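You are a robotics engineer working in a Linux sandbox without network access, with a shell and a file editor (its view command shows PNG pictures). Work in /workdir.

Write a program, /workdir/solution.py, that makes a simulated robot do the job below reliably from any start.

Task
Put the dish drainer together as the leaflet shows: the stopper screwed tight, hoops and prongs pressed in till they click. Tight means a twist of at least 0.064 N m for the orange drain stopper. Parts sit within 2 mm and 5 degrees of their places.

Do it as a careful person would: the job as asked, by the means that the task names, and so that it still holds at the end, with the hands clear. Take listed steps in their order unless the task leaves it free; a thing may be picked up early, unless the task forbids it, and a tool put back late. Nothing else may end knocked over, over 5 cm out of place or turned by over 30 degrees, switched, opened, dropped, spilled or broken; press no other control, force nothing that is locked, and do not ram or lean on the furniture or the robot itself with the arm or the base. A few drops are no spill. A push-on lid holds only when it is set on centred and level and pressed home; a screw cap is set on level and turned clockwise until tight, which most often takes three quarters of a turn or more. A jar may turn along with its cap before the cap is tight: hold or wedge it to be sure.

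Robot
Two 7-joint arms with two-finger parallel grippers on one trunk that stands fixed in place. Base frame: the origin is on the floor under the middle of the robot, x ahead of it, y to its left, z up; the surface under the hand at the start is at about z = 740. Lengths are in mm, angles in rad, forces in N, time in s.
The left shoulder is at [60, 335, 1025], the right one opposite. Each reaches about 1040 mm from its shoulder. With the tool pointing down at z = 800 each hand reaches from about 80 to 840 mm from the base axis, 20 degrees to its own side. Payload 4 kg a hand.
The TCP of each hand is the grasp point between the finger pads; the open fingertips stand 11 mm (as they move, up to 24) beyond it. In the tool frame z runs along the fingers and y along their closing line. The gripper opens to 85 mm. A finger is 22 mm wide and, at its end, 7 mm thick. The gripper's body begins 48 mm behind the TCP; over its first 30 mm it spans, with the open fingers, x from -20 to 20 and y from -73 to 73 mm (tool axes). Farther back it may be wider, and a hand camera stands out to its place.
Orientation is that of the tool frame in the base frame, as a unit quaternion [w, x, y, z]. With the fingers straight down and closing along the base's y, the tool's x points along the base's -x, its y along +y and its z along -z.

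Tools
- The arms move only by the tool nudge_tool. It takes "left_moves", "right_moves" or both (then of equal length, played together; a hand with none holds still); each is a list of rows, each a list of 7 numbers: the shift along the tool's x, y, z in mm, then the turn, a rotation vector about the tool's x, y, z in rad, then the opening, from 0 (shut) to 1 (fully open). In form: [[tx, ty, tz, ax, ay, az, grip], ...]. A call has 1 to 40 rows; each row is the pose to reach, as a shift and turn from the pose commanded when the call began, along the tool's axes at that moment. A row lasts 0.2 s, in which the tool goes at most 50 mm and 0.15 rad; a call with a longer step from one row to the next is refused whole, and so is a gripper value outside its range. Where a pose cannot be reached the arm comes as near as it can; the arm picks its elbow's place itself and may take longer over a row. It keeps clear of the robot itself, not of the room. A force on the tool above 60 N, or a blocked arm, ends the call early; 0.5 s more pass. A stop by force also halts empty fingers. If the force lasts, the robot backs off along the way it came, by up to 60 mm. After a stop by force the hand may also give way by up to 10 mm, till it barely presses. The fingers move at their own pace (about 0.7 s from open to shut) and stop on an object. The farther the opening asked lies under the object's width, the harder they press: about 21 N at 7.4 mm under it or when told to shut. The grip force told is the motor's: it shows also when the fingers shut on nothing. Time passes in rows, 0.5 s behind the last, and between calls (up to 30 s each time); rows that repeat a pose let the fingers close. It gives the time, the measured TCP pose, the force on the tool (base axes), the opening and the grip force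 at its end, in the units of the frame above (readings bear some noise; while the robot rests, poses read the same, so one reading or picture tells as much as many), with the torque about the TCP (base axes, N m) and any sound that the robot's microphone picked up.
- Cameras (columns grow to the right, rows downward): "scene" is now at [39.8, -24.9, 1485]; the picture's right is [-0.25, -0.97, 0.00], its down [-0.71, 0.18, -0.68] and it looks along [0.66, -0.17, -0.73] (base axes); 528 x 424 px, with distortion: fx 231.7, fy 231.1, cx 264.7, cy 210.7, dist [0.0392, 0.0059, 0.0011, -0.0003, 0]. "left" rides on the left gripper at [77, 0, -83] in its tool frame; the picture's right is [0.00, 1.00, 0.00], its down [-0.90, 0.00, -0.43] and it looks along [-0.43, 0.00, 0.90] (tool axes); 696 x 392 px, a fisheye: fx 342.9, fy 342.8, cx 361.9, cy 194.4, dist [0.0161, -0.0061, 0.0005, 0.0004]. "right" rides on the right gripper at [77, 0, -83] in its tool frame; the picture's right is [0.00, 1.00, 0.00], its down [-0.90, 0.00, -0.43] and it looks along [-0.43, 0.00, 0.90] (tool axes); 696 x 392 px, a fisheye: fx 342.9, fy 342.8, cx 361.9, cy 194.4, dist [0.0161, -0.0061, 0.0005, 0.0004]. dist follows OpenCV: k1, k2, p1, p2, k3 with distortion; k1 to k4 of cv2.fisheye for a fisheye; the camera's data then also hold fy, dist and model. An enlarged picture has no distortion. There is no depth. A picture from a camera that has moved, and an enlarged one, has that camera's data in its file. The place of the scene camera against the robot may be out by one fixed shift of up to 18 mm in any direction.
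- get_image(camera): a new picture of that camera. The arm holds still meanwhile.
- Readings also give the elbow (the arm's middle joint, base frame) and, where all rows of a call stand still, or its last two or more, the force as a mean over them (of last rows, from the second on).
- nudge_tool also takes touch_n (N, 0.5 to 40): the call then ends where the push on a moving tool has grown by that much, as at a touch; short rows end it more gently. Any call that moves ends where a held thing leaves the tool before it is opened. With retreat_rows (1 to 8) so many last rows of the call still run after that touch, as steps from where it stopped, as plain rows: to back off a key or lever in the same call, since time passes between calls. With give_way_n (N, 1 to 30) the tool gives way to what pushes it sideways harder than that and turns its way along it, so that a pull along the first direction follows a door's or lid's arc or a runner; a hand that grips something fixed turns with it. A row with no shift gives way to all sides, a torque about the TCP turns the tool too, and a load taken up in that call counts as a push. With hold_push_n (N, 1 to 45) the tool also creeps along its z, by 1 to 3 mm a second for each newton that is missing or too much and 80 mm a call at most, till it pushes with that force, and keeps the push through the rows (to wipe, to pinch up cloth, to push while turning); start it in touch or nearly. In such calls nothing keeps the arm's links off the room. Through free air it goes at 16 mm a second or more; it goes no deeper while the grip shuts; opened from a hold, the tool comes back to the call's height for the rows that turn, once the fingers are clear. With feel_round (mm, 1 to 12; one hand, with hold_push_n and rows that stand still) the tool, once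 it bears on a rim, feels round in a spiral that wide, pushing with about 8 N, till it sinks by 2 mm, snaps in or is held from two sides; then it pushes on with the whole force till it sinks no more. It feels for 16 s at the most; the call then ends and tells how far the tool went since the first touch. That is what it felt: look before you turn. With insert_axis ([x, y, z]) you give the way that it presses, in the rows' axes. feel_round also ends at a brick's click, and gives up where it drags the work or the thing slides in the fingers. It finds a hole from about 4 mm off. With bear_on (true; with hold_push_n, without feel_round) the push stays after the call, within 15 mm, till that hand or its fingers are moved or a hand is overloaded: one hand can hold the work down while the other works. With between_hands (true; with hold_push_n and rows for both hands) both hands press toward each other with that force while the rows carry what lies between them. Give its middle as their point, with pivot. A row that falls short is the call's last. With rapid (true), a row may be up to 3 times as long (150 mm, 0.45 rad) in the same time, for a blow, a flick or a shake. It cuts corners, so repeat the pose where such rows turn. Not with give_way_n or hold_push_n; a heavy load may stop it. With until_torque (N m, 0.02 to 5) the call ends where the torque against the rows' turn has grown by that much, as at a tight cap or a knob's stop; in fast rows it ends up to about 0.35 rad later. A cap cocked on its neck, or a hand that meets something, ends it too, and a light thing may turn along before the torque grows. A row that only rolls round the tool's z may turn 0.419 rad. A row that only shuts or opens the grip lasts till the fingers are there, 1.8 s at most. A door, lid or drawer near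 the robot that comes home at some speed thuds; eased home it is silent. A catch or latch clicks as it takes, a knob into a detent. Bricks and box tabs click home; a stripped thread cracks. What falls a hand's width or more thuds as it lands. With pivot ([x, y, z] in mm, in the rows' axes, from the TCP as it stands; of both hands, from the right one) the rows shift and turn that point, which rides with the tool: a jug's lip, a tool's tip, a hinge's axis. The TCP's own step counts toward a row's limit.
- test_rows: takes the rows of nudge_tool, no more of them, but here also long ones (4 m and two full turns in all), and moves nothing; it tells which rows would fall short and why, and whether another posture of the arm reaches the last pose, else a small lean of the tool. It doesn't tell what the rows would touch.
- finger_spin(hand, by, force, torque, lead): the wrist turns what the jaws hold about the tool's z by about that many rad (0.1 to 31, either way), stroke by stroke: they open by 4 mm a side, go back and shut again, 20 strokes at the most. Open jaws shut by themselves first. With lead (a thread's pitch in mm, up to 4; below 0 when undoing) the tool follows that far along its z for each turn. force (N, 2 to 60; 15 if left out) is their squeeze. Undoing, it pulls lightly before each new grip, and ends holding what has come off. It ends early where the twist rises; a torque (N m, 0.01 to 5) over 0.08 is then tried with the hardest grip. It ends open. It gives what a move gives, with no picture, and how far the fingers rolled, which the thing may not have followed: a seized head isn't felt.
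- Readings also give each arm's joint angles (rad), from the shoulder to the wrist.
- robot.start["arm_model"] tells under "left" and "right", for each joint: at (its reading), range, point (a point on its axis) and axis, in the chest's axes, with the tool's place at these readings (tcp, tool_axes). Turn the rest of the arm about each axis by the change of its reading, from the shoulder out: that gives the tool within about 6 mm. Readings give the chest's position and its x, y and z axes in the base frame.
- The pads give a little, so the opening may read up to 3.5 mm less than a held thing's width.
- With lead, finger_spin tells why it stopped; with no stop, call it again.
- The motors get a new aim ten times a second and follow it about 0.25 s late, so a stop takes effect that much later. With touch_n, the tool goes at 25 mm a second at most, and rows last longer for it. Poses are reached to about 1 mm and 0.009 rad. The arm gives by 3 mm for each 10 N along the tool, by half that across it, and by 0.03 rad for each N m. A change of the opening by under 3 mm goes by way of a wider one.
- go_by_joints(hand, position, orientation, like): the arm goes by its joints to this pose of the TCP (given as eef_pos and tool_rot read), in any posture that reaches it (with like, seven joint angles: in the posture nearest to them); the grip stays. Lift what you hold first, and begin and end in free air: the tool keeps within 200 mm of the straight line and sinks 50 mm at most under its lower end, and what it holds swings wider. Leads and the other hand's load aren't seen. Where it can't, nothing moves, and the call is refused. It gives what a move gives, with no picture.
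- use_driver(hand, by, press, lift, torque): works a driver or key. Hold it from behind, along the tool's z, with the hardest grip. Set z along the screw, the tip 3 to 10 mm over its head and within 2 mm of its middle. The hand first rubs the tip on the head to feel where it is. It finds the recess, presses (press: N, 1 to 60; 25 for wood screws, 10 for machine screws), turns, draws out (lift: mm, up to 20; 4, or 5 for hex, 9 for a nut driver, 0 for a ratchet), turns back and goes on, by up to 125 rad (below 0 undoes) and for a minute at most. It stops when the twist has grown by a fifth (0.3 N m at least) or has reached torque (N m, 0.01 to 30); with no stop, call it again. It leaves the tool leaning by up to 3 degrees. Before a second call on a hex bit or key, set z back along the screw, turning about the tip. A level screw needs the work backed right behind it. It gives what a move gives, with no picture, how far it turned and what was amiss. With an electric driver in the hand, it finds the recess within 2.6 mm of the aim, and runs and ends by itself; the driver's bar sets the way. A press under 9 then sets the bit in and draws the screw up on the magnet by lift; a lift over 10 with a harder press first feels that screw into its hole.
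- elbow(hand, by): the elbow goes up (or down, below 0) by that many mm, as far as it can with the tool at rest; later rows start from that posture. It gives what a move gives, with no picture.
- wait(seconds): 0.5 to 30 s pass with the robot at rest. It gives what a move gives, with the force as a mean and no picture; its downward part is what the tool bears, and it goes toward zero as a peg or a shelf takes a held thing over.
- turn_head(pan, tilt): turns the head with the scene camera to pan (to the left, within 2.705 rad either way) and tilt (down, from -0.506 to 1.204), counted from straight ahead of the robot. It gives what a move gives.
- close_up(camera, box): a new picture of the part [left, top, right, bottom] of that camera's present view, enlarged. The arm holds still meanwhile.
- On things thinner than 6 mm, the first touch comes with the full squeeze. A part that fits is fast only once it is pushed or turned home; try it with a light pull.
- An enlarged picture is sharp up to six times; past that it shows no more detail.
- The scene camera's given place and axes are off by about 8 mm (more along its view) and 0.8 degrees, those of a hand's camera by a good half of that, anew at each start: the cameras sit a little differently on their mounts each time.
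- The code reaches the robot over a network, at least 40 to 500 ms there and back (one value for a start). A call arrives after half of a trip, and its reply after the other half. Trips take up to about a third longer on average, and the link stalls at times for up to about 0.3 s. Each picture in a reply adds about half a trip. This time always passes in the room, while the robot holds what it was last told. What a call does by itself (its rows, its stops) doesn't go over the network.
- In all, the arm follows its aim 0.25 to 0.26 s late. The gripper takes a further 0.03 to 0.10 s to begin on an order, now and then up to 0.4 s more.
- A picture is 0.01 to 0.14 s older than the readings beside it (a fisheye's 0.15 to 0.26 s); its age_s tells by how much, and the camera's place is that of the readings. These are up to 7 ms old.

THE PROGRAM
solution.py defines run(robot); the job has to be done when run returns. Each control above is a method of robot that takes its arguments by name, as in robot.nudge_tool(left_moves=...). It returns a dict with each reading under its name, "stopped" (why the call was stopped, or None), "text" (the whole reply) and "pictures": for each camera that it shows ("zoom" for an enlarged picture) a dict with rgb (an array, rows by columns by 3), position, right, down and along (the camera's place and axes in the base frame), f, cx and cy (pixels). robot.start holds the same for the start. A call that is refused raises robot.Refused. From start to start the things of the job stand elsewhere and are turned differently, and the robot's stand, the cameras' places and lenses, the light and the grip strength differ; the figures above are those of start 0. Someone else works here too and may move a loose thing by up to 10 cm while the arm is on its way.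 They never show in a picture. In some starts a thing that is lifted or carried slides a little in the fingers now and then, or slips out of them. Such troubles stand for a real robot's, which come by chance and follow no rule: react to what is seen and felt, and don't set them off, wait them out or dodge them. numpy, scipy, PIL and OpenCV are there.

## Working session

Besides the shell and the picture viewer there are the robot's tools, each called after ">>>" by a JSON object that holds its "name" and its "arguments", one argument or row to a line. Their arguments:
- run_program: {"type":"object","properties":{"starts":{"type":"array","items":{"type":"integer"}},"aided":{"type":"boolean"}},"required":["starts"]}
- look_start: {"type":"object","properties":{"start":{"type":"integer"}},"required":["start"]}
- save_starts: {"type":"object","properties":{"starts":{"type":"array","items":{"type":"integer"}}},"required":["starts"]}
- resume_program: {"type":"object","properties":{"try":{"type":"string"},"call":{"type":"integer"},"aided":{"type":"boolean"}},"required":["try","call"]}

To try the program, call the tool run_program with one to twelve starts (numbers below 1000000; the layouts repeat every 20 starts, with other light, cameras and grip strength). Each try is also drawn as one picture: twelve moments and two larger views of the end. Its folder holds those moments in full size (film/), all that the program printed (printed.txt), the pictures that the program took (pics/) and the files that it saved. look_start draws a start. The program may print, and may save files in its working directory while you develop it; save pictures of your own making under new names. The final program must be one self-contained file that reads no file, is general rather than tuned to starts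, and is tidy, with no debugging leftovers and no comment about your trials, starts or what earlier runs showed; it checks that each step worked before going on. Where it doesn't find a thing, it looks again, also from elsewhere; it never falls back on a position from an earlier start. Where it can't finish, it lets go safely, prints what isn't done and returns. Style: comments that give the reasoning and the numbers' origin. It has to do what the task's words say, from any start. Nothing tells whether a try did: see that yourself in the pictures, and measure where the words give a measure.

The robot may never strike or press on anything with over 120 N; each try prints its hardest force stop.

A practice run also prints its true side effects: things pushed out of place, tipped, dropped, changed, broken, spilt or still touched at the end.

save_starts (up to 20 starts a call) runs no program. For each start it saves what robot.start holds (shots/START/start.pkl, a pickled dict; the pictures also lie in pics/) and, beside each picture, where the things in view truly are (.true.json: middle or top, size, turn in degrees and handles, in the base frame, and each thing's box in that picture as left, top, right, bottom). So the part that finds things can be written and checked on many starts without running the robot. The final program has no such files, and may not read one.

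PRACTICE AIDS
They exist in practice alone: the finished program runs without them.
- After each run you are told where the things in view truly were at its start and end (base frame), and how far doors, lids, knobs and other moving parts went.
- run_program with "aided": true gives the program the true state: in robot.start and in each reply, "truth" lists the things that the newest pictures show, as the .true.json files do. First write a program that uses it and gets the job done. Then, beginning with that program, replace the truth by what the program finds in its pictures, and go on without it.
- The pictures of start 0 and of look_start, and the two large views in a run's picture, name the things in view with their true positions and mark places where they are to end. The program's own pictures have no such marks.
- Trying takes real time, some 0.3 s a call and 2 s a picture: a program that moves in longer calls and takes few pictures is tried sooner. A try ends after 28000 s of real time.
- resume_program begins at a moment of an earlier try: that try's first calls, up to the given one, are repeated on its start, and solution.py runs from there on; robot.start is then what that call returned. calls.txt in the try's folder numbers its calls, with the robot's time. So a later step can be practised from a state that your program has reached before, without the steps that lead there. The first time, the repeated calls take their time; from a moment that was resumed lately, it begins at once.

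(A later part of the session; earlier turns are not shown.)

```bash
cd /workdir; cat dev/p3_find.py dev/p4_arm.py
```

```text
# ---------------------------------------------------------------------------- the table from above

class Plan:
    """The table from above: where it is bare, where parts may lie and how high, and the black stands."""

    CORNER, SIZE, STEP = np.array([100.0, -1100.0]), (950, 1700), 2.0

    def __init__(self, shots, base):
        def seen(colour, height):
            return consensus(shots, colour, self.CORNER, self.SIZE, base[2, 3] + height, self.STEP)

        self.table, self.wood = base[2, 3], seen('wood', 0)
        # A gap in the wood that is far wider than any part is the floor, the leaflet, the tub or the cloth.
        on_base = self.footprint(BASE, base, 25)
        self.open = self.shrunk(~self.shrunk(~(self.shrunk(self.wood > 0.6, 8) | on_base), 85), 70)
        self.stands = cv2.GaussianBlur(seen('black', BOARD + 6) + 0.3 * (1 - seen('wood', BOARD + 2)), (0, 0), 2)
        self.stands *= self.shrunk(self.open, 22) & ~on_base
        # A part may rest on the base's rim and sockets, and on a board even if that isn't found.
        self.floor = np.where(self.footprint(BASE, base, 6), 22.0, BOARD)

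    def shrunk(self, mask, radius):
        return self.STEP * cv2.distanceTransform(mask.astype(np.uint8), cv2.DIST_L2, 5) > radius

    def footprint(self, model, T, margin):
        cells = (apply(T, model.corners)[:, :2] - self.CORNER) / self.STEP
        outline = cv2.convexHull(cells[:, ::-1].astype(np.int32))
        return ~self.shrunk(cv2.fillConvexPoly(np.ones(self.wood.shape, np.uint8), outline, 0), margin)

    def at(self, image, points):
        cells = np.clip((points[..., :2] - self.CORNER) / self.STEP + 0.5, 0, np.array(image.shape) - 1)
        return image[tuple(np.moveaxis(cells.astype(int), -1, 0))]

    def find_board(self, board, others):
        """The pose at which the board's black stands show, with wood beside them; or None."""
        taken = np.any([self.footprint(*other, 5) for other in others] + [self.stands < 0.4], 0)
        spots = (self.CORNER + self.STEP * np.argwhere(~taken)) @ (1, 1j)
        yaws, n = np.arange(0, 360, 1.5) * DEG, len(board.black)
        pattern = np.exp(1j * yaws)[:, None] * ((np.array(board.black + board.bare) - board.black[-1]) @ (1, 1j))
        best, least = None, 0.2
        for spot in spots:
            points = spot + pattern
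            shown = np.minimum(self.at(self.stands, np.stack([points.real, points.imag], -1)), 0.8)
            score = shown[:, :n].mean(1) - shown[:, n:].mean(1)
            if score.max() > least:
                least = score.max()
                best = shift(spot.real, spot.imag, self.table) @ turn(Z * yaws[score.argmax()])
        return None if best is None else best @ shift(-np.r_[board.black[-1], 0])


# ---------------------------------------------------------------------------- finding the parts

UPRIGHT, ON_EDGE, FLAT_ON, INVERTED = (turn(v * math.pi / 2) for v in (0 * X, X, Y, 2 * X))
SELF_STANDING = (STOPPER, HOLDER)       # the others stand only in a stand or socket


class Search:
    """Where each view shows a part's colour, projected onto the table under a box of the room."""

    STEP, RIM = 2.0, 130.0

    def __init__(self, model, shots, low, high, known, plan):
        self.model, self.plan, self.low, self.high, self.corner = model, plan, low, high, low[:2] - self.RIM
        self.views = []
        for shot in shots:
            image = np.dstack([shot.colour(model.colour), shot.colour('black')])
            image, valid = shot.plan_view(image, self.corner, (high - low)[:2] + 2 * self.RIM, low[2], self.STEP, known)
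            valid[[0, -1]] = valid[:, [0, -1]] = False
            # Thin parts must not fall between the probes; a black stand may hide a part's foot.
            colour, black = image[..., 0], 0.55 * image[..., 1]
            on, round_it = np.maximum(cv2.dilate(colour, np.ones((3, 3))), black), np.maximum(colour, black)
            # Views from afar count less.
            eye = shot.frame[:3, 3]
            spots = self.corner + self.STEP * np.moveaxis(np.indices(valid.shape), 0, -1)
            sight = valid * ramp(np.linalg.norm(spots - eye[:2], axis=-1) / (eye[2] - low[2]), 2.2, 0.9)
            self.views.append((eye, np.dstack([on * sight, round_it * sight, 255 * sight]).astype(np.uint8)))
        # The probes, from the part's middle: all over it, then just inside its outmost corners.
        self.random = np.random.default_rng(0)
        self.inside = self.random.choice(skin(model.pieces, 3.0, -1.0), 32) - model.centre
        if model is HOLDER:         # five on each face
            face = [(0, 0), *itertools.product((-0.8, 0.8), repeat=2)]
            self.inside = np.array([np.roll((side, a, b), k) for a, b in face for k in range(3)
                                    for side in (-1, 1)]) * (24, 40, 36)
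        ways = unit(self.random.normal(size=(60, 3)) / np.ptp(model.corners, axis=0))
        self.hull = model.corners[np.unique((ways @ model.corners.T).argmax(1))] - model.centre
        self.probes = np.vstack([self.inside, self.hull - unit(self.hull)])

    def spots(self, eye, points):
        drop = (eye[2] - self.low[2]) / np.maximum(eye[2] - points[..., 2:], 1)
        return (eye[:2] - self.corner + (points[..., :2] - eye[:2]) * drop) / self.STEP

    @staticmethod
    def read(image, spots):
        at = np.moveaxis(spots + 0.5, -1, 0).astype(np.intp)
        return np.moveaxis(image.reshape(-1, 3)[np.ravel_multi_index(at, image.shape[:2], 'clip')], -1, 0) / 255

    def agreed(self, points):
        """The share of the views that see each point which show the colour there."""
        on, _, sight = sum(self.read(image, self.spots(eye, points)) for eye, image in self.views)
        return on / np.maximum(sight, 1.6)

    def match(self, R, points):
        """For each set of probes: the colour on them less that 4 mm outside their outline."""
        total, count, weights = np.zeros(len(points)), np.zeros(len(points)), np.ones(points.shape[:2])
        ways = circle(1.0, n=12)[:, :2]
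        if self.model is HOLDER:    # only its upper faces are lit well enough to look white
            facing = np.sign(self.probes) * (abs(self.probes) == (24, 40, 36))
            weights = ramp(R[:, 2] @ facing.T, 0.3, 0.8)
        weights /= weights.sum(1)[:, None]
        for eye, image in self.views:
            rows = self.read(image, self.spots(eye, points[:, :6]))[2].any(1)
            spots = self.spots(eye, points[rows])
            outmost = np.take_along_axis(spots, (ways @ spots.transpose(0, 2, 1)).argmax(2)[..., None], 1)
            on, _, seen = (self.read(image, spots) * weights[rows]).sum(2)
            _, round_it, seen_round = self.read(image, outmost + ways * 4 / self.STEP).mean(2)
            # Glare can spoil a view, so none counts for less than nothing.
            total[rows] += np.maximum((2 * on - seen) * seen_round - round_it * seen, 0)
            count[rows] += seen * seen_round
        return total / np.maximum(count, 1.6)

    def foot(self, R):
        return (R[:, 2] @ self.hull.T).min(1)

    def score(self, R, p):
        """How likely the part is at these turns and places of its middle, up to about 1."""
        points = self.probes @ R.transpose(0, 2, 1) + p[:, None]
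        heights = points[..., 2] - self.low[2]
        clear = (heights - self.plan.at(self.plan.floor, points)).min(1)
        odd = ramp(heights.min(1), -1, -7) + 0.2 * ramp(clear, 2, 15)       # sunk, afloat
        if self.model in SELF_STANDING:
            odd += 0.03 * (R[:, 2, 2] < 0.95)
        else:       # out of a stand it most likely lies flat, and never stands on its head
            odd += 0.15 * ramp(np.ptp(heights, axis=1), 40, 70) + (R[:, 2, 2] < -0.5)
        return self.match(R, points) - odd

    def value(self, T):
        return self.score(T[None, :3, :3], apply(T, self.model.centre)[None])[0]

    def scatter(self):
        """Random poses through the coloured spots of the room, most of them at rest."""
        random, plan = self.random, self.plan
        grid = np.stack(np.meshgrid(*(np.arange(a + 2, b, 5.0) for a, b in zip(self.low, self.high)), indexing='ij'), -1)
        # A spot counts as far as it stands out from what is round it, so a wide patch counts little.
        agreed = np.stack([self.agreed(layer) for layer in grid])
        width = 3 * np.ptp(self.model.corners, axis=0).min() / 5 + 2
        contrast = (agreed - uniform_filter(agreed, int(width) | 1, mode='nearest')).clip(0) * plan.at(plan.open, grid)
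        chance = ((agreed > 0.66) * contrast ** 3).ravel().astype(float) + 1e-12
        rests = np.array([UPRIGHT, UPRIGHT, ON_EDGE, ON_EDGE, FLAT_ON, INVERTED])[:, :3, :3]
        n = 8000
        for _ in range(30):
            R = Rotation.from_rotvec(np.outer(random.uniform(0, 2 * math.pi, n), Z)).as_matrix() @ random.choice(rests, n)
            leaning = random.normal(0, 1, (n, 3)) * random.choice((0, 0, 0.25, 1.5), (n, 1))
            R = Rotation.from_rotvec(leaning).as_matrix() @ R
            p = random.choice(grid.reshape(-1, 3), n, p=chance / chance.sum())
            p -= np.einsum('nij,nj->ni', R, random.choice(self.inside, n))
            p[:, 2] = self.low[2] + random.uniform(0, plan.at(plan.floor, p)) - self.foot(R)
            cells = (self.inside @ R.transpose(0, 2, 1) + (p - self.low)[:, None]) / 5
            met = contrast.ravel()[np.ravel_multi_index(cells.astype(np.intp).T, contrast.shape, 'clip')].mean(0)
            best = np.argsort(-met)[:n // 20]
            yield R[best], p[best], self.score(R[best], p[best])

    def guesses(self):
        """The likeliest poses: random ones are scored, and the better ones are bred."""
        model, random = self.model, self.random
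        R, p, value = map(np.concatenate, zip(*self.scatter()))
        for keep, spread in zip((500, 300, 150, 100, 70, 50), (6, 5, 4, 3, 2, 1)):
            # Only the best pose of each place and attitude lives on, and each region keeps its best
            # few, so that a wide patch of glare doesn't crowd out a part.
            order = np.argsort(-value)
            kind = np.c_[p / 12, 2 * R[:, 2, 2], 2 * abs(R[:, 0, 2 if model.round else 0])].round()
            best = order[np.sort(np.unique(kind[order], axis=0, return_index=True)[1])]
            best = best[np.argsort(0.04 * np.log1p(places_in(p[best, :2] // 70 @ (1, 1000))) - value[best])[:keep]]
            R, p, value = R[best], p[best], value[best]
            for k in range(8000 // keep):
                free = (1, 1, 1) if k % 2 else (0, 0, 1)      # every other step keeps it resting as it is
                R1 = Rotation.from_rotvec(random.normal(0, spread / model.radius, p.shape) * free).as_matrix() @ R
                p1 = p + random.normal(0, 0.6 * spread, p.shape) * (1, 1, free[0])
                value1 = self.score(R1, p1)
                better = value1 > value
                R[better], p[better], value[better] = R1[better], p1[better], value1[better]
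        found = []
        for k in np.argsort(-value):
            T = pose(R[k], p[k]) @ shift(-model.centre)
            near = [other for _, other in found if np.linalg.norm(apply(T - other, model.centre)) < 40]
            if value[k] > 0.2 and all(model.apart(T, other) > 10 for other in near):
                found.append((value[k] - 0.03 * len(near), T))
        return [T for _, T in sorted(found, key=lambda guess: -guess[0])]


def places_in(groups):
    """For each item, how many earlier ones are of its group."""
    order = np.argsort(groups, kind='stable')
    places = np.empty(len(groups))
    places[order] = np.arange(len(groups)) - np.searchsorted(groups[order], groups[order])
    return places


def sharpest(shots, point, count=4):
    """The views that show the point in most detail."""
    showing = [s for s in shots if s.within(s.project(point), 15) and s.pick(s.cover(), s.project(point)) > 1e5]
    return sorted(showing, key=lambda s: np.linalg.norm(s.frame[:3, 3] - point) / s.f[0])[:count]


def upright(T):
    return T[2, 2] > 0.9999


def fit_part(model, T, shots, others, spread=4.0):
    """Fit a part that is within about `spread` mm of T; one that stands upright stays so."""
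    turning = spread / model.radius
    rising, tipping = (0.7, FLAT) if upright(T) else (spread / 2, turning)
    reaches = (1.5 * spread, spread, spread / 2, 1.2)
    return refine(model, T, shots, (spread, spread, rising, tipping, tipping, turning), reaches, others)


def variants(model, guess, table):
    """Poses that look much like the guess from afar, each with a bonus for how usual it is."""
    turns = np.arange(0, 360, 90 if model is HOLDER else 180) * DEG
    found = [(guess @ shift(model.centre) @ turn(X * a) @ shift(-model.centre), 0.0) for a in turns]
    if model not in SELF_STANDING:
        found = [(T, bonus) for T, bonus in found if T[2, 2] > -0.5]
    for T, _ in list(found):
        if T[2, 2] > 0.9:
            T = nudged(T, np.r_[0, 0, 0, rotvec(swing(T[:3, 2], Z))], model.centre)
            heights = (0.0, BOARD) if model in SELF_STANDING else (BOARD,)
            found += [(shift(0, 0, table + h - T[2, 3]) @ T, 0.05 if model in SELF_STANDING else 0.3)
                      for h in heights if abs(table + h - T[2, 3]) < 12] + [(T, 0.02)]
    return found


def find_parts(model, count, shots, low, high, known, plan, guesses, anywhere=True):
    """Up to `count` parts of this kind in a box over the table: just at the guesses, or anywhere."""
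    search, fits, found = Search(model, shots, low, high, known, plan), [], []
    for guess in guesses + search.guesses()[:8 + 4 * count] if anywhere else guesses:
        views = sharpest(shots, apply(guess, model.centre))
        for T, bonus in variants(model, guess, low[2]) if anywhere else [(guess, 0.15)]:
            T, share = fit_part(model, T, views, known, 7 if model is HOLDER else 4) if len(views) > 1 else (T, 0)
            value = search.value(T) + 0.3 * (model is HOLDER and T[2, 2] > 0.5)     # its rim is harder to fit
            if share > 0.4 and value + bonus > 0.2:
                fits.append((share + value + bonus, T))
    for _, T in sorted(fits, key=lambda fit: -fit[0]):
        if len(found) < count and all(np.linalg.norm(apply(T - other.pose, model.centre)) > 20 for other in found):
            found.append(Thing(model, T))
    return found


# ---------------------------------------------------------------------------- the arm
# Link lengths and joint ranges are those of the right arm's arm_model, less a margin.

SHOULDER = np.array([60.0, -335.0, 1025.0])
UPPER_ARM, FOREARM, HAND = 420.8, 314.4, 309.5
REACH = 723.0           # from the shoulder to the wrist, with the elbow still bent by 0.35
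JOINT_LOW = np.array([-2.0, 0.1, -2.9, 0.35, -2.6, 0.2, -2.85])
JOINT_HIGH = np.array([2.0, 2.1, 2.9, 2.4, 2.6, 1.95, 2.85])
DOWN = turn(Y * math.pi)
GIVE = np.array([0.15, 0.15, 0.3])      # mm per N, along the tool's axes
ROW_SHIFT, ROW_TURN = 45.0, 0.14      # a row may have 50 mm and 0.15 rad


def joints_for(T):
    """The joint angles that put the tool at T with the elbow up, or None if the arm is too short."""
    def frame(R, about_z, about_y):
        return R @ (turn(Z * about_z) @ turn(Y * about_y))[:3, :3]

    def polar(v):
        return math.atan2(v[1], v[0]), math.acos(np.clip(v[2], -1, 1))

    wrist = T[:3, 3] - HAND * T[:3, 2] - SHOULDER
    span = np.linalg.norm(wrist)
    if not UPPER_ARM - FOREARM < span < UPPER_ARM + FOREARM:
        return None
    u = wrist / span
    up = unit(Z - u * u[2])
    along = (UPPER_ARM ** 2 - FOREARM ** 2 + span ** 2) / (2 * span)
    elbow = along * u + math.sqrt(UPPER_ARM ** 2 - along ** 2) * up
    q1, q2 = polar(elbow / UPPER_ARM)
    R = frame(np.eye(3), q1, q2)
    q3, q4 = polar(R.T @ unit(wrist - elbow))
    R = frame(R, q3, q4)
    q5, q6 = polar(R.T @ T[:3, 2])
    q7, _ = polar(-frame(R, q5, q6).T @ T[:3, 0])
    return np.array([q1, q2, -q3, q4, -q5, q6, -q7])


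def reachable(T):
    q = joints_for(T)
    return q is not None and (q >= JOINT_LOW).all() and (q <= JOINT_HIGH).all()


def within_reach(T):
    """T, shifted level till the arm is neither stretched out nor folded up.

    With the wrist too near, the upper arm stands upright and joints 1 and 3 wind up."""
    wrist = T[:3, 3] - HAND * T[:3, 2] - SHOULDER
    out = math.hypot(*wrist[:2])
    allowed = np.clip(out, max(285, 170 + 0.57 * wrist[2]), math.sqrt(max(REACH ** 2 - wrist[2] ** 2, 0)))
    return shift((allowed - out) * unit(wrist * (1, 1, 0))) @ T


def hand_pose(position, lean, yaw):
    """Fingers down and turned by yaw (0: camera toward the robot); the wrist leans to (x, y)."""
    return shift(position) @ turn((-lean[1], lean[0], 0)) @ turn(Z * yaw) @ DOWN


def lean_of(T):
    return np.cross(rotvec(swing(-Z, T[:3, 2])), Z)[:2]


def mirrored(T):
    """The left arm is the right one's mirror image, so its moves are planned in the mirror."""
    return T * np.outer((1, -1, 1, 1), (1, -1, 1, 1))


def wrapped(a):
    return (a + math.pi) % (2 * math.pi) - math.pi


def roll_of(T):
    """The angle of the wrist's last joint."""
    return joints_for(within_reach(T))[6]


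def route(A, B, roll):
    """Poses from A to B.  The last joint, now at `roll`, turns evenly and so stays off its stops."""
    first, last = roll + wrapped(roll_of(A) - roll), roll_of(B)
    way, leaning = B[:3, 3] - A[:3, 3], lean_of(B) - lean_of(A)
    n = int(max(np.linalg.norm(way) / 36, (abs(last - first) + np.linalg.norm(leaning)) / 0.125)) + 1
    path = []
    for s in np.arange(1, n) / n:
        T = within_reach(hand_pose(A[:3, 3] + s * way, lean_of(A) + s * leaning, 0))
        path.append(T @ turn(Z * (roll_of(T) - first - s * (last - first))))
    return path + [B]


def rows_through(start, poses, grip, shift_limit=ROW_SHIFT, turn_limit=ROW_TURN):
    """Rows of nudge_tool for straight moves from start through the poses."""
    rows, last = [], start
    for T in poses:
        step = inv(last) @ T
        by, about = step[:3, 3], rotvec(step)
        n = int(max(np.linalg.norm(by) / shift_limit, np.linalg.norm(about) / turn_limit)) + 1
        for s in np.arange(1, n + 1) / n:
            M = inv(start) @ last @ shift(s * by) @ turn(s * about)
            rows.append([*map(float, M[:3, 3]), *map(float, rotvec(M)), float(grip)])
        last = T
    return rows


class Arm:
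    """One arm, with its camera."""

    def __init__(self, robot, side):
        self.robot, self.side, self.reply = robot, side, robot.start
        self.opening = FULL_OPENING
        self.bias = np.eye(4)       # from the TCP's reading to the place that the camera's data give
        self.lens, self.tint = np.eye(4), 1.0
        self.optics = Shot(robot.start['pictures'][side], FULL_OPENING)
        self.snaps = 0
        self.at_rest = True

    def call(self, control, **arguments):
        self.reply, self.at_rest = getattr(self.robot, control)(**arguments), control == 'wait'
        self.snaps += sum(line.count('snap') + line.count('click')
                          for line in self.reply['text'].split('\n') if line.startswith('heard'))
        return self.reply['stopped']

    @property
    def reading(self):
        w, x, y, z = self.reply[self.side + '_tool_rot']
        return pose(Rotation.from_quat([x, y, z, w]).as_matrix(), self.reply[self.side + '_eef_pos'])

    @property
    def tool(self):
        return self.reading @ self.bias

    @property
    def gap(self):
        return self.reply[self.side + '_finger_gap']

    @property
    def force(self):
        return np.array(self.reply[self.side + '_wrist_force'], float)

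    @property
    def joints(self):
        return np.array(self.reply[self.side + '_joint angles'], float)

    @property
    def roll(self):
        return self.joints[6]

    def play(self, rows, **options):
        return self.call('nudge_tool', **{self.side + '_moves': rows}, **options)

    def still(self, count):
        return [[0.0] * 6 + [self.opening / FULL_OPENING]] * count

    def move(self, *poses, step=ROW_SHIFT, **options):
        """Straight through the poses; returns why the move was stopped, or None."""
        poses = list(poses)
        while poses:
            # One call takes 40 rows; under half a turn its rotation vectors stay unambiguous.
            start, count = self.tool, 1
            while (count < len(poses) and np.linalg.norm(rotvec(inv(start) @ poses[count])) < 2.9
                   and len(rows_through(start, poses[:count + 1], 0, step)) < 39):
                count += 1
            rows = rows_through(start, poses[:count], self.opening / FULL_OPENING, step)
            poses = poses[count - (len(rows) > 39):]
            stopped = self.play(rows[:39] + rows[:39][-1:], **options)
            if stopped:
                return stopped
        return None

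    def miss(self, T):
        """How far the tool is from T, in mm; height counts half, and 0.016 rad count as 1 mm."""
        off = (self.tool - T)[:3, 3] * (1, 1, 0.5)
        return max(np.linalg.norm(off), 60 * np.linalg.norm(rotvec(inv(self.tool) @ T)))

    def settle(self, T, within=1.0):
        """The joints stick and slip by about 1 mm, so the aim is repeated till it is met."""
        for _ in range(3):
            if self.miss(T) > within:
                self.move(T, touch_n=8)

    def relax(self):
        """Give way to what presses on the tool, so that the arm doesn't spring when it lets go."""
        for _ in range(3):
            if np.linalg.norm(self.force) > 3:
                T = self.tool
                self.move(T @ shift(GIVE * (T[:3, :3].T @ self.force)))

    def open_to(self, gap):
        self.opening = float(np.clip(gap, 0, FULL_OPENING))
        self.play(self.still(2))

    def rest(self):
        """A picture is up to 0.26 s older than its readings, so the arm must have come to rest."""
        if not self.at_rest:
            self.call('wait', seconds=0.5)

    def shot(self, picture):
        shot = Shot(picture, self.gap, self.lens, self.tint)
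        self.bias = inv(self.reading) @ shot.tool
        return shot

    def picture(self):
        self.rest()
        return self.shot(self.robot.get_image(camera=self.side)['pictures'][self.side])

    def close_up(self, points, least=120):
        """An enlarged square picture that holds the points, at least `least` pixels of the view."""
        self.rest()
        uv = self.optics.pixels(apply(inv(self.tool @ MOUNT @ self.lens), points))
        size = np.array([self.optics.width, self.optics.height])
        side = int(np.clip(np.ptp(uv, axis=0).max() + 24, least, size.min()))
        corner = np.clip((uv.min(0) + uv.max(0) - side) / 2, 0, size - side).astype(int).tolist()
        reply = self.robot.close_up(camera=self.side, box=corner + [c + side for c in corner])
        return self.shot(reply['pictures']['zoom'])

    def look(self, points):
        """The whole view, and a close-up of the points."""
        return [self.picture(), self.close_up(points)]
```

```bash
cd /workdir; cat dev/p5_plan.py
```

```text
# ---------------------------------------------------------------------------- the scene

TABLE = 740.0       # from the task; the base's fitted pose gives it more exactly
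TRAVEL = 128.0      # the hand and its load travel this high; a prong in its stand reaches 105


class Scene:
    """What is known to be where."""

    def __init__(self):
        self.base = None
        self.fitted = []        # the parts that are in place, with poses in the base's frame
        self.loose = []
        self.obstacles = []     # the boards, and the left hand while it holds a part
        self.plan = None        # the table as the last survey showed it
        self.headroom = TRAVEL

    @property
    def table(self):
        return TABLE if self.base is None else self.base[2, 3]

    def parts(self, without=None):
        return ([Thing(model, self.base @ T) for model, T in self.fitted]
                + [part for part in self.loose if part is not without])

    def replace(self, part, *by):
        self.loose = [other for other in self.loose if other is not part] + list(by)

    def points(self, without=None):
        """Points all over the things, in the order of their x."""
        things = [Thing(BASE, self.base), *self.obstacles, *self.parts(without)]
        points = np.vstack([apply(T, model.skin) for model, T in things])
        return np.asfortranarray(points[np.argsort(points[:, 0])])

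    def trespass(self, T, work):
        """How many mm the hand at T stands out toward the leaflet or the wall on the right.

        The leaflet leans back by 27 degrees and is 265 high.  It may begin right behind the base,
        or behind the point that the hand works on."""
        x, y, z = (apply(T, HAND_CORNERS) - (0, 0, self.table)).T
        back = work[0] + 30
        if self.base is not None:
            back = max(back, apply(self.base, BASE.corners)[:, 0].max() + 15)
        return max(((x - back - 0.5 * z) * (z < 290)).max(), min(work[1] - 120, -680) - y.min(), 0)

    def strain(self, T, work=None):
        """The cost of a pose of the tool; infinite if the arm can't take it."""
        q = joints_for(T)
        wrist = T[:3, 3] - HAND * T[:3, 2]
        if q is None or wrist[0] < 170:     # that is where the trunk begins
            return math.inf
        room = min((q - JOINT_LOW).min(), (JOINT_HIGH - q).min())
        if room < 0:
            return math.inf
        trespass = self.trespass(T, T[:3, 3] if work is None else work)
        return angle(T[:3, 2], -Z) ** 2 + max(0.3 - room, 0) + trespass / 40

    def raised(self, T, load=(), height=None):
        """T, lifted till the hand and its load (points in the tool frame) are that high."""
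        lowest = apply(T, np.vstack([HAND_CORNERS, *load]))[:, 2].min()
        return shift(0, 0, max(self.table + (height or self.headroom) - lowest, 0)) @ T

    def free(self, T, gap, points, margin):
        """Whether the hand can come straight down to T without meeting the table or the points."""
        boxes = hand_boxes(gap)
        boxes += np.where(np.arange(len(boxes)) < 4, margin, margin + 3)[:, None, None] * np.array([-1, 1])
        up = np.where(abs(T[2, :3]) < 1e-6, 1e-6, T[2, :3])
        middles, spans = apply(T, boxes.mean(2)), np.ptp(boxes, axis=2) / 2 @ abs(T[:3, :3].T)
        if (middles - spans)[:, 2].min() < self.table - 1:
            return False
        for box, low, high in zip(boxes, middles - spans, middles + spans):
            near = points[slice(*np.searchsorted(points[:, 0], (low[0], high[0])))]
            near = near[(near[:, 1] > low[1]) & (near[:, 1] < high[1]) & (near[:, 2] > low[2])]
            # The heights of the hand at which each point is between each pair of the box's sides.
            heights = (apply(inv(T), near)[:, :, None] - box) / up[:, None]
            if (heights.max(2).min(1) > np.maximum(heights.min(2).max(1), 0)).any():
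                return False
        return True

    def bare_poses(self, part, attitude):
        """Poses of the part in that attitude, turned any way, on three bare spots near it."""
        plan, step, model = self.plan, 6.0, part.model
        grid = np.stack(np.meshgrid(np.arange(200, 700, step), np.arange(-750, 250, step), indexing='ij'), -1)
        wood = plan.at(plan.wood, grid) > 0.5
        taken = np.clip(((self.points()[:, :2] - grid[0, 0]) / step).astype(int), 0, np.array(wood.shape) - 1)
        wood[tuple(taken.T)] = wood[[0, -1]] = wood[:, [0, -1]] = False
        room = step * cv2.distanceTransform(wood.astype(np.uint8), cv2.DIST_L2, 5)
        roomy, spots = grid[room >= min(model.radius + 45, 0.9 * room.max())], []
        for spot in roomy[np.argsort(np.linalg.norm(roomy - middle_of(part)[:2], axis=1))]:
            if len(spots) < 3 and all(np.linalg.norm(spot - other) > 90 for other in spots):
                spots.append(spot)
        T = pose(attitude[:3, :3]) @ shift(-model.centre)
        return [shift(*spot, self.table - model.lowest(T)) @ turn(Z * yaw) @ T
                for spot in spots for yaw in np.arange(0, 360, 30) * DEG]


# ---------------------------------------------------------------------------- planning a grip

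# tool: the tool's pose in the part's frame.  width: the part's, between the pads.
Grasp = namedtuple('Grasp', 'tool width cost')
# Where the gripped point lies on the pad (across it, and from its tip), and that place's cost.
PAD_SPOTS = ((0, 14, 0.0), (0, 7, 0.2), (4, 5.5, 0.4), (-4, 5.5, 0.4), (0, 4, 0.5),
             (7, 4, 0.7), (-7, 4, 0.7), (0, 2, 1.0), (0, -1, 1.5))
FIRM = 0.65     # a slender part is pressed in only with a grasp that costs less than this


def grasps(point, closing, width, cost=0.0, toward=-Z, tilts=range(-165, 181, 15)):
    """Grasps of one point, with the hand turned from `toward` about the line along which it closes."""
    side = unit(np.cross(closing, toward))
    frame = pose(np.stack([side, closing, np.cross(side, closing)], 1), point)
    turned = [(frame @ turn(Y * tilt * DEG), cost + 0.5 * min(abs(tilt * DEG), 1)) for tilt in tilts]
    return [Grasp(T @ shift(-across, 0, depth - fingertip(width)), width, cost + extra)
            for T, cost in turned for across, depth, extra in PAD_SPOTS]


def endwise(point, width, cost):
    return grasps(point, Z, width, cost, X) + grasps(point, -Z, width, cost, X)


def by_cost(lists):
    return sorted(itertools.chain(*lists), key=lambda grasp: grasp.cost)


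# The first point of each part is the one for a part that stands upright.
GRASPS = {model: by_cost(lists) for model, lists in {
    STOPPER: [grasps((0, 0, 20.5), Y, 25.5), grasps((0, 0, 5), Y, 11.6, 0.7), endwise((0, 0, 14), 28, 1.0)],
    PRONG: [grasps((0, 0, 74), Y, 13), grasps((0, 0, 63), Y, 13.3, 0.1), grasps((0, 0, 85), Y, 12.8, 0.7)],
    HOOP: [grasps((0, 0, 80), Y, 8), grasps((40, 0, 39), X, 8, 0.7), grasps((-40, 0, 39), X, 8, 0.7),
           endwise((0, 0, 80), 8, 0.9)],
    HOLDER: [grasps((0, 0, 59), X, 48), grasps((0, 0, 36), X, 48, 0.5), endwise((22.7, 0, 36), 72, 1.0)],
    DIVIDER: [grasps((0, 0, 87), Y, 2.4), grasps((0, 0, 52), X, 41.6, 0.7)],
}.items()}


def round_about(axis):
    return apply(swing(Z, axis), circle(1.0, n=12)[:6])


# A part that has fallen among others is fished out by whatever can be reached: by one of these
# points, with the width there and the lines along which the fingers may close.
HANDLES = {
    STOPPER: [((0, 0, 20.5), 25.5, round_about(Z)), ((0, 0, 5), 11.6, round_about(Z))],
    PRONG: [((0, 0, z), width, round_about(Z))
            for z, width in ((2, 12), (16, 17), (34, 14), (48, 13.6), (63, 13.3), (77, 13), (90, 12))],
    HOOP: [((x, 0, z), 8, round_about(Z)) for x in (-40, 40) for z in (0, 27, 39, 51)]
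    + [((x, 0, 80), 8, round_about(X)) for x in (-12, 0, 12)]
    + [((math.copysign(18, a) + 22 * math.sin(a), 0, 58 + 22 * math.cos(a)), 10,
        round_about((math.cos(a), 0, -math.sin(a)))) for a in (-1.3, -0.8, -0.3, 0.3, 0.8, 1.3)],
    HOLDER: [((0, y, z), 48, [X]) for y in (-28, 0, 28) for z in (12, 36, 60)]
    + [((x, y, 36), 72, [Z]) for x in (-20, 20) for y in (-28, 0, 28)]
    + [((x, y, 70), 2.5, [X]) for x in (-22.7, 22.7) for y in (-22, 22)]       # by a wall, from inside and out
    + [((0, y, 70), 2.5, [Y]) for y in (-38.7, 38.7)],
    DIVIDER: [((0, 0, z), 41.6, [X]) for z in (10, 22, 34, 46, 58)]
    + [((x, 0, z), 2.4, [Y]) for x, z in [(0, 2), (0, 86), *itertools.product((-19, 19), (8, 34, 58))]]}


def fishing_grasps(model, T):
    """Grasps of a part at T by its handles, from above.  None of them is firm."""
    above = T[2, :3]
    return by_cost(grasps(point, way * line, width, 1 + abs(line @ above), -above, range(-45, 46, 15))
                   for point, width, lines in HANDLES[model] for line in lines if abs(line @ above) < 0.62
                   for way in (1, -1))


# pose: the part's, where the hand goes to.  gap: the opening on the way in or out.
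Stop = namedtuple('Stop', 'cost pose gap')


def turnings(model, T):
    """The poses in which the part looks as it does at T; a round one's begin with y level."""
    if model.round and abs(T[2, 2]) < 0.95:
        level = unit(np.cross(Z, T[:3, 2]))
        T = pose(np.stack([np.cross(level, T[:3, 2]), level, T[:3, 2]], 1), T[:3, 3])
    return [T @ S for S in model.turns]


def best_stop(scene, model, poses, points, gaps, grasp, now):
    """The cheapest of the part's poses at which the hand fits, with this grasp; or None.

    `gaps` are the openings to try, as room beside the part.  `now` is where the tool is."""
    options = []
    for P in poses:
        T = P @ grasp.tool
        if T[2, 2] < -0.45 and abs(T[2, 1]) < 0.62:     # leaning 63 degrees at most, closing about level
            cost = scene.strain(T)
            if cost < math.inf:
                top = scene.raised(T, [apply(inv(grasp.tool), model.corners)])
                short = np.linalg.norm(within_reach(top) - top)
                if short < 15:
                    options.append((cost + short / 30 + 0.02 * (1 - T[:3, 0] @ now[:3, 0]), P))
    found = []
    for cost, P in sorted(options, key=lambda option: option[0]):
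        if found and cost > min(stop.cost for stop in found):
            break
        T = P @ grasp.tool
        if scene.free(T, grasp.width, points, 1.0):
            for k, (room, margin) in enumerate(gaps):
                gap = min(grasp.width + 2 * room, FULL_OPENING)
                if scene.free(T, gap, points, margin):
                    found.append(Stop(cost + 0.25 * k, P, gap))
                    break
    return min(found, key=lambda stop: stop.cost, default=None)


# Room beside the part and margin to other things: ample if that can be had, else tight.
PICK_GAPS = ((8, 6.0), (8, 2.5), (4, 1.5), (2.2, 0.8))
DROP_GAPS = ((5, 5.0), (2.2, 0.8))


def plan_pick(scene, part, onward, now):
    """The cheapest (grasp, stop) to pick the part up; onward(grasp, now) gives its next stop.

    With no onward, the part is only to be fished out."""
    model, points = part.model, scene.points(without=part)
    poses, choice = (turnings(*part), GRASPS[model]) if onward else ([part.pose], fishing_grasps(*part))
    best, limit = None, math.inf
    for grasp in choice:
        if grasp.cost >= limit:
            break
        if hand_meets(apply(inv(grasp.tool), model.skin), grasp.width + 4):
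            continue
        pick = best_stop(scene, model, poses, points, PICK_GAPS, grasp, now)
        if pick and grasp.cost + pick.cost < limit:
            drop = onward(grasp, pick.pose @ grasp.tool) if onward else pick._replace(cost=0)
            if drop and grasp.cost + pick.cost + drop.cost < limit:
                best, limit = (grasp, pick), grasp.cost + pick.cost + drop.cost
    return best


def plan_drag(scene, part, random):
    """For a part that no grasp can reach: a pose in which the shut fingers bear on its top, and
    the level stroke that drags it toward the open; or None."""
    points, own = scene.points(without=part), apply(part.pose, part.model.skin)
    neighbours = cKDTree(points[points[:, 2] > own[:, 2].min() + 2])

    def crowding(stroke):
        """How much of the part runs into things, less the room round it; with some chance in it."""
        distances = neighbours.query(own[::4] + np.multiply.outer((0.3, 0.6, 1), stroke)[:, None] + 2 * Z)[0]
        return 300 * (distances < 2.5).mean() - distances[-1].clip(max=50).mean() + random.normal(0, 1.5)

    tips, poses = block((-11, 11), (-7, 7), (fingertip(0),)), []
    for spot in random.choice(own, 3000):
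        T = hand_pose((0, 0, 0), random.normal(0, 0.35, 2), random.uniform(0, 2 * math.pi))
        edge = sorted(apply(T, tips), key=lambda corner: corner[2])[:2]
        top = own[np.linalg.norm(own[:, :2] - spot[:2], axis=1) < 3, 2].max()
        T = shift(np.r_[spot[:2], top] - np.mean(edge, 0)) @ T
        if scene.free(T, 0, points, 1.0) and scene.free(up(4) @ T, 0, own, 0.0):
            # Near its middle the part follows best.
            poses.append((scene.strain(T) + np.linalg.norm(spot - own.mean(0)) / 60, T))
    for stroke in sorted(np.vstack([circle(28, n=12), circle(15, n=12)]), key=crowding):
        for cost, T in sorted(poses, key=lambda option: option[0])[:150]:
            if cost < math.inf and all(scene.free(shift(s * stroke) @ T, 0, points, 1.0) for s in (0.5, 1)):
                return T, stroke
    return None


def hand_meets(points, gap, margin=0.0):
    """Whether any of the points, given in the tool frame, is within the margin of the hand."""
    boxes, points = hand_boxes(gap), points[:, None]
    return ((points > boxes[:, :, 0] - margin) & (points < boxes[:, :, 1] + margin)).all(2).any()


# A slender part that lies flat can't be stood up on the table, so the left hand holds it upright
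# in the air, like a vice: level, from the left, by one of these (point, width)s.
VICE = np.array([400.0, 0.0, 215.0])    # the part's foot, over the table; the cameras hang 100 lower
VICE_HOLDS = {PRONG: [((0, 0, 34), 14.2)], HOOP: [((40, 0, 34), 8), ((-40, 0, 34), 8)], DIVIDER: [((0, 0, 18), 41.6)]}
VICE_ROOM = 30.0
LEFT_HAND = Model('left hand', None, [block(*box) for box in hand_boxes(40)], 8.0)


def vice_hold(scene, model, right):
    """The left tool's pose, away from the right tool's, and the part's width there."""
    foot = VICE + scene.table * Z
    point, width = max(VICE_HOLDS[model], key=lambda hold: np.linalg.norm(foot + hold[0] - right[:3, 3]))
    return pose(np.stack([-Z, X, -Y], 1), foot + point) @ shift(0, 0, 14 - fingertip(width)), width


def vice_stop(scene, model, grasp, _now):
    """The part's pose in the vice at which the right hand can offer it best; or None."""
    options, gap = [], min(grasp.width + 16, FULL_OPENING)
    for S in model.turns:
        P = shift(VICE + scene.table * Z) @ S
        T = P @ grasp.tool
        if scene.strain(T) < math.inf and np.linalg.norm(within_reach(scene.raised(T)) - T) < 5:
            left, _ = vice_hold(scene, model, T)
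            if not hand_meets(apply(inv(T) @ left, LEFT_HAND.skin), gap, 2.0):
                options.append(Stop(0.2 * (1 - T[1, 2]), P, gap))
    return min(options, key=lambda stop: stop.cost, default=None)


def view_pose(scene, point, roll, slant, distance, load):
    """A pose from which the camera sees the point, as near to that roll and slant as may be.

    The slant is the hand's lean toward the camera's side.  The point is seen 0.2 rad above the
    picture's middle, clear of the fingers, and so from 14 degrees more than the slant."""
    aim = apply(MOUNT, distance * np.array([0, -math.sin(0.2), math.cos(0.2)]))
    yaw = roll - math.pi + math.atan2(*(point - SHOULDER)[1::-1])
    best, limit = None, math.inf
    changes = itertools.product(np.arange(-5, 6) * 0.15, np.arange(-5, 6) * 0.15, (0, 0.4, -0.4, 0.8, -0.8))
    for change in sorted(changes, key=lambda c: math.hypot(c[0], c[1], c[2] / 2)):
        cost = 4 * math.hypot(change[0], change[1], change[2] / 2)
        if cost > limit:
            break
        lean = change[:2] - slant * np.array([math.cos(yaw + change[2]), math.sin(yaw + change[2])])
        if np.linalg.norm(lean) < 0.9:
            T = scene.raised(hand_pose(point, lean, yaw + change[2]) @ shift(-aim), load)
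            cost += scene.strain(T, point) + np.linalg.norm(within_reach(T) - T) / 30
            if cost < limit and abs(roll_of(T) - roll) < 1.6:
                best, limit = T, cost
    return best
```

```bash
cd /workdir; sed -n 1,340p dev/p6_job.py
```

```text
# ---------------------------------------------------------------------------- the job

# Each part's place in the base's frame, in the leaflet's order.
STEPS = ([Thing(STOPPER, shift(*DRAIN, DRAIN_TOP - 11.6))]
         + [Thing(PRONG, shift(*p, FLOOR)) for p in PRONG_SOCKETS]
         + [Thing(HOOP, shift(x, -35, FLOOR) @ turn(Z * math.pi / 2)) for x, _ in HOOP_SOCKETS[::2]]
         + [Thing(HOLDER, shift(*SEAT, FLOOR)), Thing(DIVIDER, shift(*SEAT, FLOOR + 2.5))])
# How far above its place a part meets the mouth of what it goes into.
MOUTH = {STOPPER: 11.6, PRONG: PRONG_TOP - FLOOR, HOOP: HOOP_TOP - FLOOR,
         HOLDER: SEAT_TOP - FLOOR, DIVIDER: 72 - 2.5}
THREAD = 6.2            # the stopper rests on its thread this far above its place: three turns of 2 mm
TIGHT = 0.064           # N m, from the task
CLICKING = (PRONG, HOOP)
# The ways a stout part can be put down to be gripped anew, the one nearest to upright first.
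RESTS = {STOPPER: (UPRIGHT, FLAT_ON, INVERTED), HOLDER: (UPRIGHT, ON_EDGE, FLAT_ON, INVERTED)}
LEFT_PARK = hand_pose((365, 590, 1120), (0, 0), math.pi)    # out of the right arm's way
ALL_ROUND = (2.1, 0.0, -2.1)    # angles of the wrist's last joint, a third of a turn apart


class Surprise(Exception):
    """Things are not as the last look showed them."""


class Job:
    def __init__(self, robot):
        self.arm, self.left, self.scene = Arm(robot, 'right'), Arm(robot, 'left'), Scene()
        self.troubles = (Surprise, robot.Refused)
        self.held = None        # the part in the fingers, with its pose in the tool frame
        self.grasp = None       # how the fingers closed on it
        self.lost_at = None     # where the hand was when a part left it
        self.fumbled = False    # whether the last pick failed
        self.calibrated = False
        self.random = np.random.default_rng(0)

    # ------------------------------------------------------------------ moving

    @property
    def load(self):
        return [apply(self.held.pose, self.held.model.corners)] if self.held else []

    @property
    def carried(self):
        return [Thing(self.held.model, self.arm.tool @ self.held.pose)] if self.held else []

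    def check_grip(self):
        if self.held and self.arm.gap < 0.5 * self.grasp.width:
            name, self.held, self.lost_at = self.held.model.name, None, self.arm.tool[:3, 3]
            raise Surprise(f'the {name} has left the fingers')

    def move(self, *poses, **options):
        """A move through what should be free air."""
        stopped = self.arm.move(*poses, **options)
        self.check_grip()
        if stopped:
            raise Surprise(f'a move was stopped: {stopped}')

    def rise(self):
        """Straight up to the travel height; slowly at first, out of a stand or past a neighbour."""
        T = self.arm.tool
        height = self.scene.raised(T, self.load)[2, 3] - T[2, 3]
        if height > 3:
            steps = [h for h in (4, 10, 16, 22, 30, 45, 75, 105) if h < height] + [height]
            self.move(*[within_reach(up(h) @ T) for h in steps])

    def travel(self, T):
        """To the travel height over T."""
        arm = self.arm
        self.rise()
        goal = within_reach(self.scene.raised(T, self.load))
        self.move(*[within_reach(self.scene.raised(P, self.load)) for P in route(arm.tool, goal, arm.roll)])
        # The arm picks its own elbow's place; every plan here counts on the highest one.
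        if np.abs(arm.joints - joints_for(goal)).max() > 0.5:
            arm.call('elbow', hand='right', by=200)
            self.move(goal)

    def swing_left(self, T):
        """The left hand to T, through the free air over its side of the table."""
        left = self.left
        stopped = left.move(*map(mirrored, route(mirrored(left.tool), mirrored(T), left.roll)))
        if not stopped and np.abs(left.joints - joints_for(mirrored(T))).max() > 0.5:
            left.call('elbow', hand='left', by=200)
        return stopped

    def lower(self, T):
        """Down to T from above it, feeling for anything in the way."""
        height = self.arm.tool[2, 3] - T[2, 3]
        self.move(*[within_reach(up(h) @ T) for h in np.arange(0, max(height, 1), 25)[::-1]], touch_n=8)

    def views(self, points, distance, slant, rolls=ALL_ROUND, zoom=0):
        """Pictures of the places from all round, beginning at the side that the hand is on."""
        arm, shots = self.arm, []
        if not self.held:
            arm.opening = FULL_OPENING      # the fingers hide least when they are wide apart
        for roll in rolls[::-1] if arm.roll < 0 else rolls:
            left = list(points)
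            while left:
                point = left.pop(np.argmin([np.linalg.norm(p - arm.tool[:3, 3]) for p in left]))
                T = view_pose(self.scene, point, roll, slant, distance, self.load)
                if T is not None:
                    self.travel(T)
                    shots.append(arm.close_up(point + block(*[(-zoom, zoom)] * 3)) if zoom else arm.picture())
        return shots

    # ------------------------------------------------------------------ looking

    def base_guesses(self):
        """Where the base may be: where it was, then wherever a look over the table shows teal."""
        arm, scene, first = self.arm, self.scene, (480, -240)
        if self.calibrated:
            first = scene.base[:2, 3]
            yield scene.base
        for place in (first, first, (550, 50), (550, -520), (380, -240), (680, -240)):
            shots = self.views([np.r_[place, scene.table]], 480, 0.0, (2.3, -0.4))
            if shots:
                arm.tint = arm.tint if self.calibrated else tint_of(shots, scene.table)
                yield from base_candidates([s.corrected(arm.lens, arm.tint) for s in shots], scene.table)[:2]

    def find_base(self):
        """Look till the base is seen; returns the pictures that showed it."""
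        for T in self.base_guesses():
            shots = self.measure_base(T)
            if shots:
                return shots
        raise Surprise('the base is not to be seen')

    def measure_base(self, T):
        """Fit the base near T from close by; the first time, calibrate the camera on it."""
        arm, scene = self.arm, self.scene
        if self.calibrated:
            shots = self.views([T[:3, 3]], 300, 0.2, (np.clip(arm.roll, -2.3, 2.3),))
            if not shots:
                return []
            # This step's part may be in its socket already.
            T, share = fit_base(T, shots + [arm.close_up(apply(T, BASE.corners))], self.carried,
                                STEPS[:len(scene.fitted) + 1])
        else:
            shots = self.views([T[:3, 3]], 300, 0.3, (2.3, 1.15, 0.0, -1.15, -2.3))
            if len(shots) < 4:
                return []
            lens, T, shares = calibrate((base_candidates(shots, scene.table) + [T])[0], shots)
            share = shares.min()
            if share > BASE_SEEN:
                arm.lens, self.calibrated = lens, True
        if share <= BASE_SEEN:
            return []
        scene.base = T
        return [s.corrected(arm.lens, arm.tint) for s in shots]

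    def survey(self, attempt):
        """Find the loose parts: on both sides of the base, and wherever one was lost.

        Later attempts look from other sides, and farther afield."""
        scene = self.scene
        shots = self.find_base()
        middle = scene.base[:3, 3]
        places = [middle + (dx, dy, 0) for dx, dy in ((-90, 340), (-170, -170), (40, -280), (-130, -380))]
        if attempt > 2:
            places += [middle + (dx, dy, 0) for dx, dy in ((-200, -450), (120, -450), (-200, 0), (0, 520))]
        if scene.plan is not None:
            places.append(middle)
        if self.lost_at is not None:
            places.append(np.r_[self.lost_at[:2], scene.table])
        shots += self.views(places, 380, 0.25, np.add(ALL_ROUND, (0, 0.45, -0.45)[attempt % 3]))
        scene.plan, scene.obstacles, scene.loose, stands = Plan(shots, scene.base), [], [], []
        for board in BOARDS:
            T = scene.plan.find_board(board, scene.obstacles)
            if T is not None:
                scene.obstacles.append(Thing(board.model, T))
                stands += [Thing(model, T @ place) for model, place in board.places]
        stands.append(Thing(self.step.model, self.place))
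        low, high = np.r_[150, middle[1] - 620, scene.table], middle + (260, 680, 115)
        # What is found hides its own pixels from the later searches, so the plainest cases go first.
        for anywhere, model in itertools.product((False, True), (HOLDER, STOPPER, PRONG, DIVIDER, HOOP)):
            count = (sum(step.model is model for step in STEPS[len(scene.fitted):])
                     - sum(part.model is model for part in scene.loose))
            guesses = [] if anywhere else [T for kind, T in stands if kind is model]
            if count and (anywhere or guesses):
                scene.loose += find_parts(model, count, shots, low, high, scene.parts(), scene.plan, guesses, anywhere)

    def study(self, part):
        """The part as close, slanting views show it (None if it isn't there), and these views."""
        model, scene, centre = part.model, self.scene, middle_of(part)
        shots = self.views([centre], 250, 0.45, zoom=model.radius + 15)
        low, high = np.r_[centre[:2] - 70, scene.table], np.r_[centre[:2] + 70, scene.table + 115]
        others = scene.parts(without=part)
        found = shots and find_parts(model, 1, shots, low, high, others, scene.plan, [part.pose])
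        scene.replace(part, *found)
        return (found + [None])[0], shots

    def track_base(self, shots, seated=False):
        """Fit the base anew, best at this step's socket: it slides easily."""
        scene, near = self.scene, self.step.pose[:3, 3]
        fitted = STEPS[:len(scene.fitted) + seated]
        others = [Thing(model, scene.base @ T) for model, T in fitted] + scene.loose + self.carried
        T, share = refine(BASE, scene.base, shots, (3, 3, 0.5, 0.003, 0.003, 0.02), (4, 2, 1.2, 0.8), others,
                          centre=near)
        if share < 0.6 and edges_in_view(BASE, scene.base, shots, others) < 100:
            return      # the camera of a hand that leans far looks past the base
        if share < 0.6:
            T, share = max((T, share), fit_base(scene.base, shots, self.carried, fitted), key=lambda fit: fit[1])
        if share < BASE_SEEN:
            raise Surprise('the base is not where it was')
        scene.base = turn(Z * yaw_of(T))
        scene.base[:3, 3] = apply(T, near) - apply(scene.base, near)

    def track_held(self, shots):
        """Fit the part in the fingers.  The flat pads let it slide only in their plane, and a hoop
        roll about its wire.  One view tells a slide along its line of sight badly, above all for
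        the small stopper, so a slide is believed only where it fits clearly better."""
        model, tool, gripped = self.held.model, shots[0].tool, inv(self.grasp.tool)
        pad = apply(self.grasp.tool, (0, 0, fingertip(self.grasp.width) - 10))
        rolling = 0.03 if model is HOOP else 0.01

        def fit(start, slide, reaches, doubt):
            T, share = refine(model, tool @ start, shots, (slide, 0.4, slide, rolling, 0.02, rolling),
                              reaches + (4, 2.5, 1.5, 1, 0.8), self.scene.parts(), tool, pad)
            return share - doubt, inv(tool) @ T

        fits = [fit(gripped, 1.2, (), 0), fit(gripped, 5 if model is STOPPER else 12, (9, 6), 0.07)]
        # A slide by more than a slender part's thickness can lead the fit astray: start all round.
        if model in CLICKING and max(share for share, _ in fits) < 0.7:
            starts = [self.held.pose] + [shift(x, 0, z) @ gripped for x, z, _ in circle(9, n=8)]
            fits += [fit(start, 4, (5,), 0.22) for start in starts]
        self.held = Thing(model, max(fits, key=lambda fit: fit[0])[1])

    # ------------------------------------------------------------------ picking up

    @property
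    def step(self):
        return STEPS[len(self.scene.fitted)]

    @property
    def place(self):
        return self.scene.base @ self.step.pose

    def offset(self, T):
        """The pose T of this step's part, in the frame of its place."""
        return inv(self.place) @ self.step.model.alike(T, self.place)

    def in_socket(self, T):
        off = self.offset(T)
        return (math.hypot(*off[:2, 3]) < 3 and off[2, 3] < MOUTH[self.step.model] - 2
                and angle(off[:3, 2], Z) < 0.25)

    def destinations(self, near):
        """Where this step's part may go, the best first: its place, else somewhere to be gripped
        anew.  Each is a function of the grasp and the tool's pose that gives a stop or None."""
        model, scene = self.step.model, self.scene
        points = scene.points(without=near)
        places = turnings(model, up(THREAD * (model is STOPPER)) @ self.place)

        def to_place(grasp, now):
            if grasp.cost < (math.inf if model in RESTS else FIRM):
                return best_stop(scene, model, places, points, DROP_GAPS, grasp, now)
            return None

        yield to_place
        if model in VICE_HOLDS:
            yield partial(vice_stop, scene, model)
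        for rest in RESTS.get(model, ()):
            halves = (0, math.pi) if abs(rest[2, 2]) < 0.5 else (0,)
            poses = [T @ turn(Z * half) for T in scene.bare_poses(near, rest) for half in halves]
            yield partial(best_stop, scene, model, poses, points, DROP_GAPS)

    def take(self, attempt):
        """Pick up a part for this step.  One on the base is in the way, so it goes first; one
        that has fallen elsewhere goes last, when there is most room round it."""
        model, scene = self.step.model, self.scene

        def order(part):
            on_base = (np.abs(apply(inv(scene.base), middle_of(part))[:2]) < (170, 120)).all()
            return (not self.in_socket(part.pose), not on_base, not upright(part.pose),
                    np.linalg.norm(middle_of(part) - SHOULDER))

        for part in sorted((part for part in scene.loose if part.model is model), key=order):
            shots = []
            if model not in CLICKING or not upright(part.pose) or self.in_socket(part.pose):
                part, shots = self.study(part)
            if part is None:
                continue
            # One that has just escaped the fingers is first moved, or it would do so again.
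            if self.fumbled and not upright(part.pose) and self.drag(part):
                return
            for onward in (*self.destinations(part), None):
                plan = plan_pick(scene, part, onward, self.arm.tool)
                if plan:
                    self.fumbled = True     # till it is lifted
                    self.pick(part, *plan, shots)
                    return
            # Every fourth time such a part is passed over, so that it can't hold up the others.
            if attempt % 4 < 3 and self.drag(part):
                return
        raise Surprise(f'no {model.name} is seen where it can be gripped')

    def drag(self, part):
        """Bear lightly on the part with the shut fingers and draw it along; False if it can't be reached."""
        arm, plan = self.arm, plan_drag(self.scene, part, self.random)
        if plan is None:
            return False
        T, stroke = plan
        self.rise()
        arm.opening, self.fumbled = 0, False
        self.travel(T)
        self.lower(up(10) @ T)
        arm.settle(up(10) @ T)
        arm.move(up(-5) @ T, step=1.5, touch_n=2)
        arm.play(arm.still(3) + rows_through(arm.tool, [shift(stroke) @ arm.tool], 0, 2.5), hold_push_n=3)
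        self.rise()
        return True

    def pick(self, part, grasp, stop, shots):
        """Come down on the part, checking that it is still as the shots show it, and grip it."""
        arm, scene, model, T = self.arm, self.scene, part.model, stop.pose
        others = scene.parts(without=part) + [thing for thing in scene.obstacles if thing.model is LEFT_HAND]
        self.rise()
        arm.opening = stop.gap
        self.travel(T @ grasp.tool)
        # Look from the travel height, and again from just over the part if that is much lower.
        top = apply(T, model.corners)[:, 2].max() - scene.table
        for again in range(1 + (top < scene.headroom - 50)):
            if again:
                self.lower(scene.raised(T @ grasp.tool, height=top + 15))
            shots = shots + [arm.close_up(apply(T, model.corners))]
            fit, share = fit_part(model, T, shots[-1:], others)
            if share < 0.45:
                raise Surprise(f'the {model.name} is not where it was')
            if not upright(T):      # a single view can't tell a tilt from a shift
                fit, _ = fit_part(model, T, shots, others)
            T = model.alike(fit, T)
        goal = T @ grasp.tool
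        self.lower(up(12) @ goal)
        arm.settle(up(12) @ goal)
        # A slender part that lies flat is gripped as deep as may be: down to what it lies on.
        deeper = 6 * (model in VICE_HOLDS and grasp.cost >= FIRM)
        if arm.move(up(-deeper) @ goal, step=2.5, touch_n=4):
            arm.relax()
            if arm.tool[2, 3] > goal[2, 3] + 4:
                raise Surprise(f'the fingers met something over the {model.name}')
```

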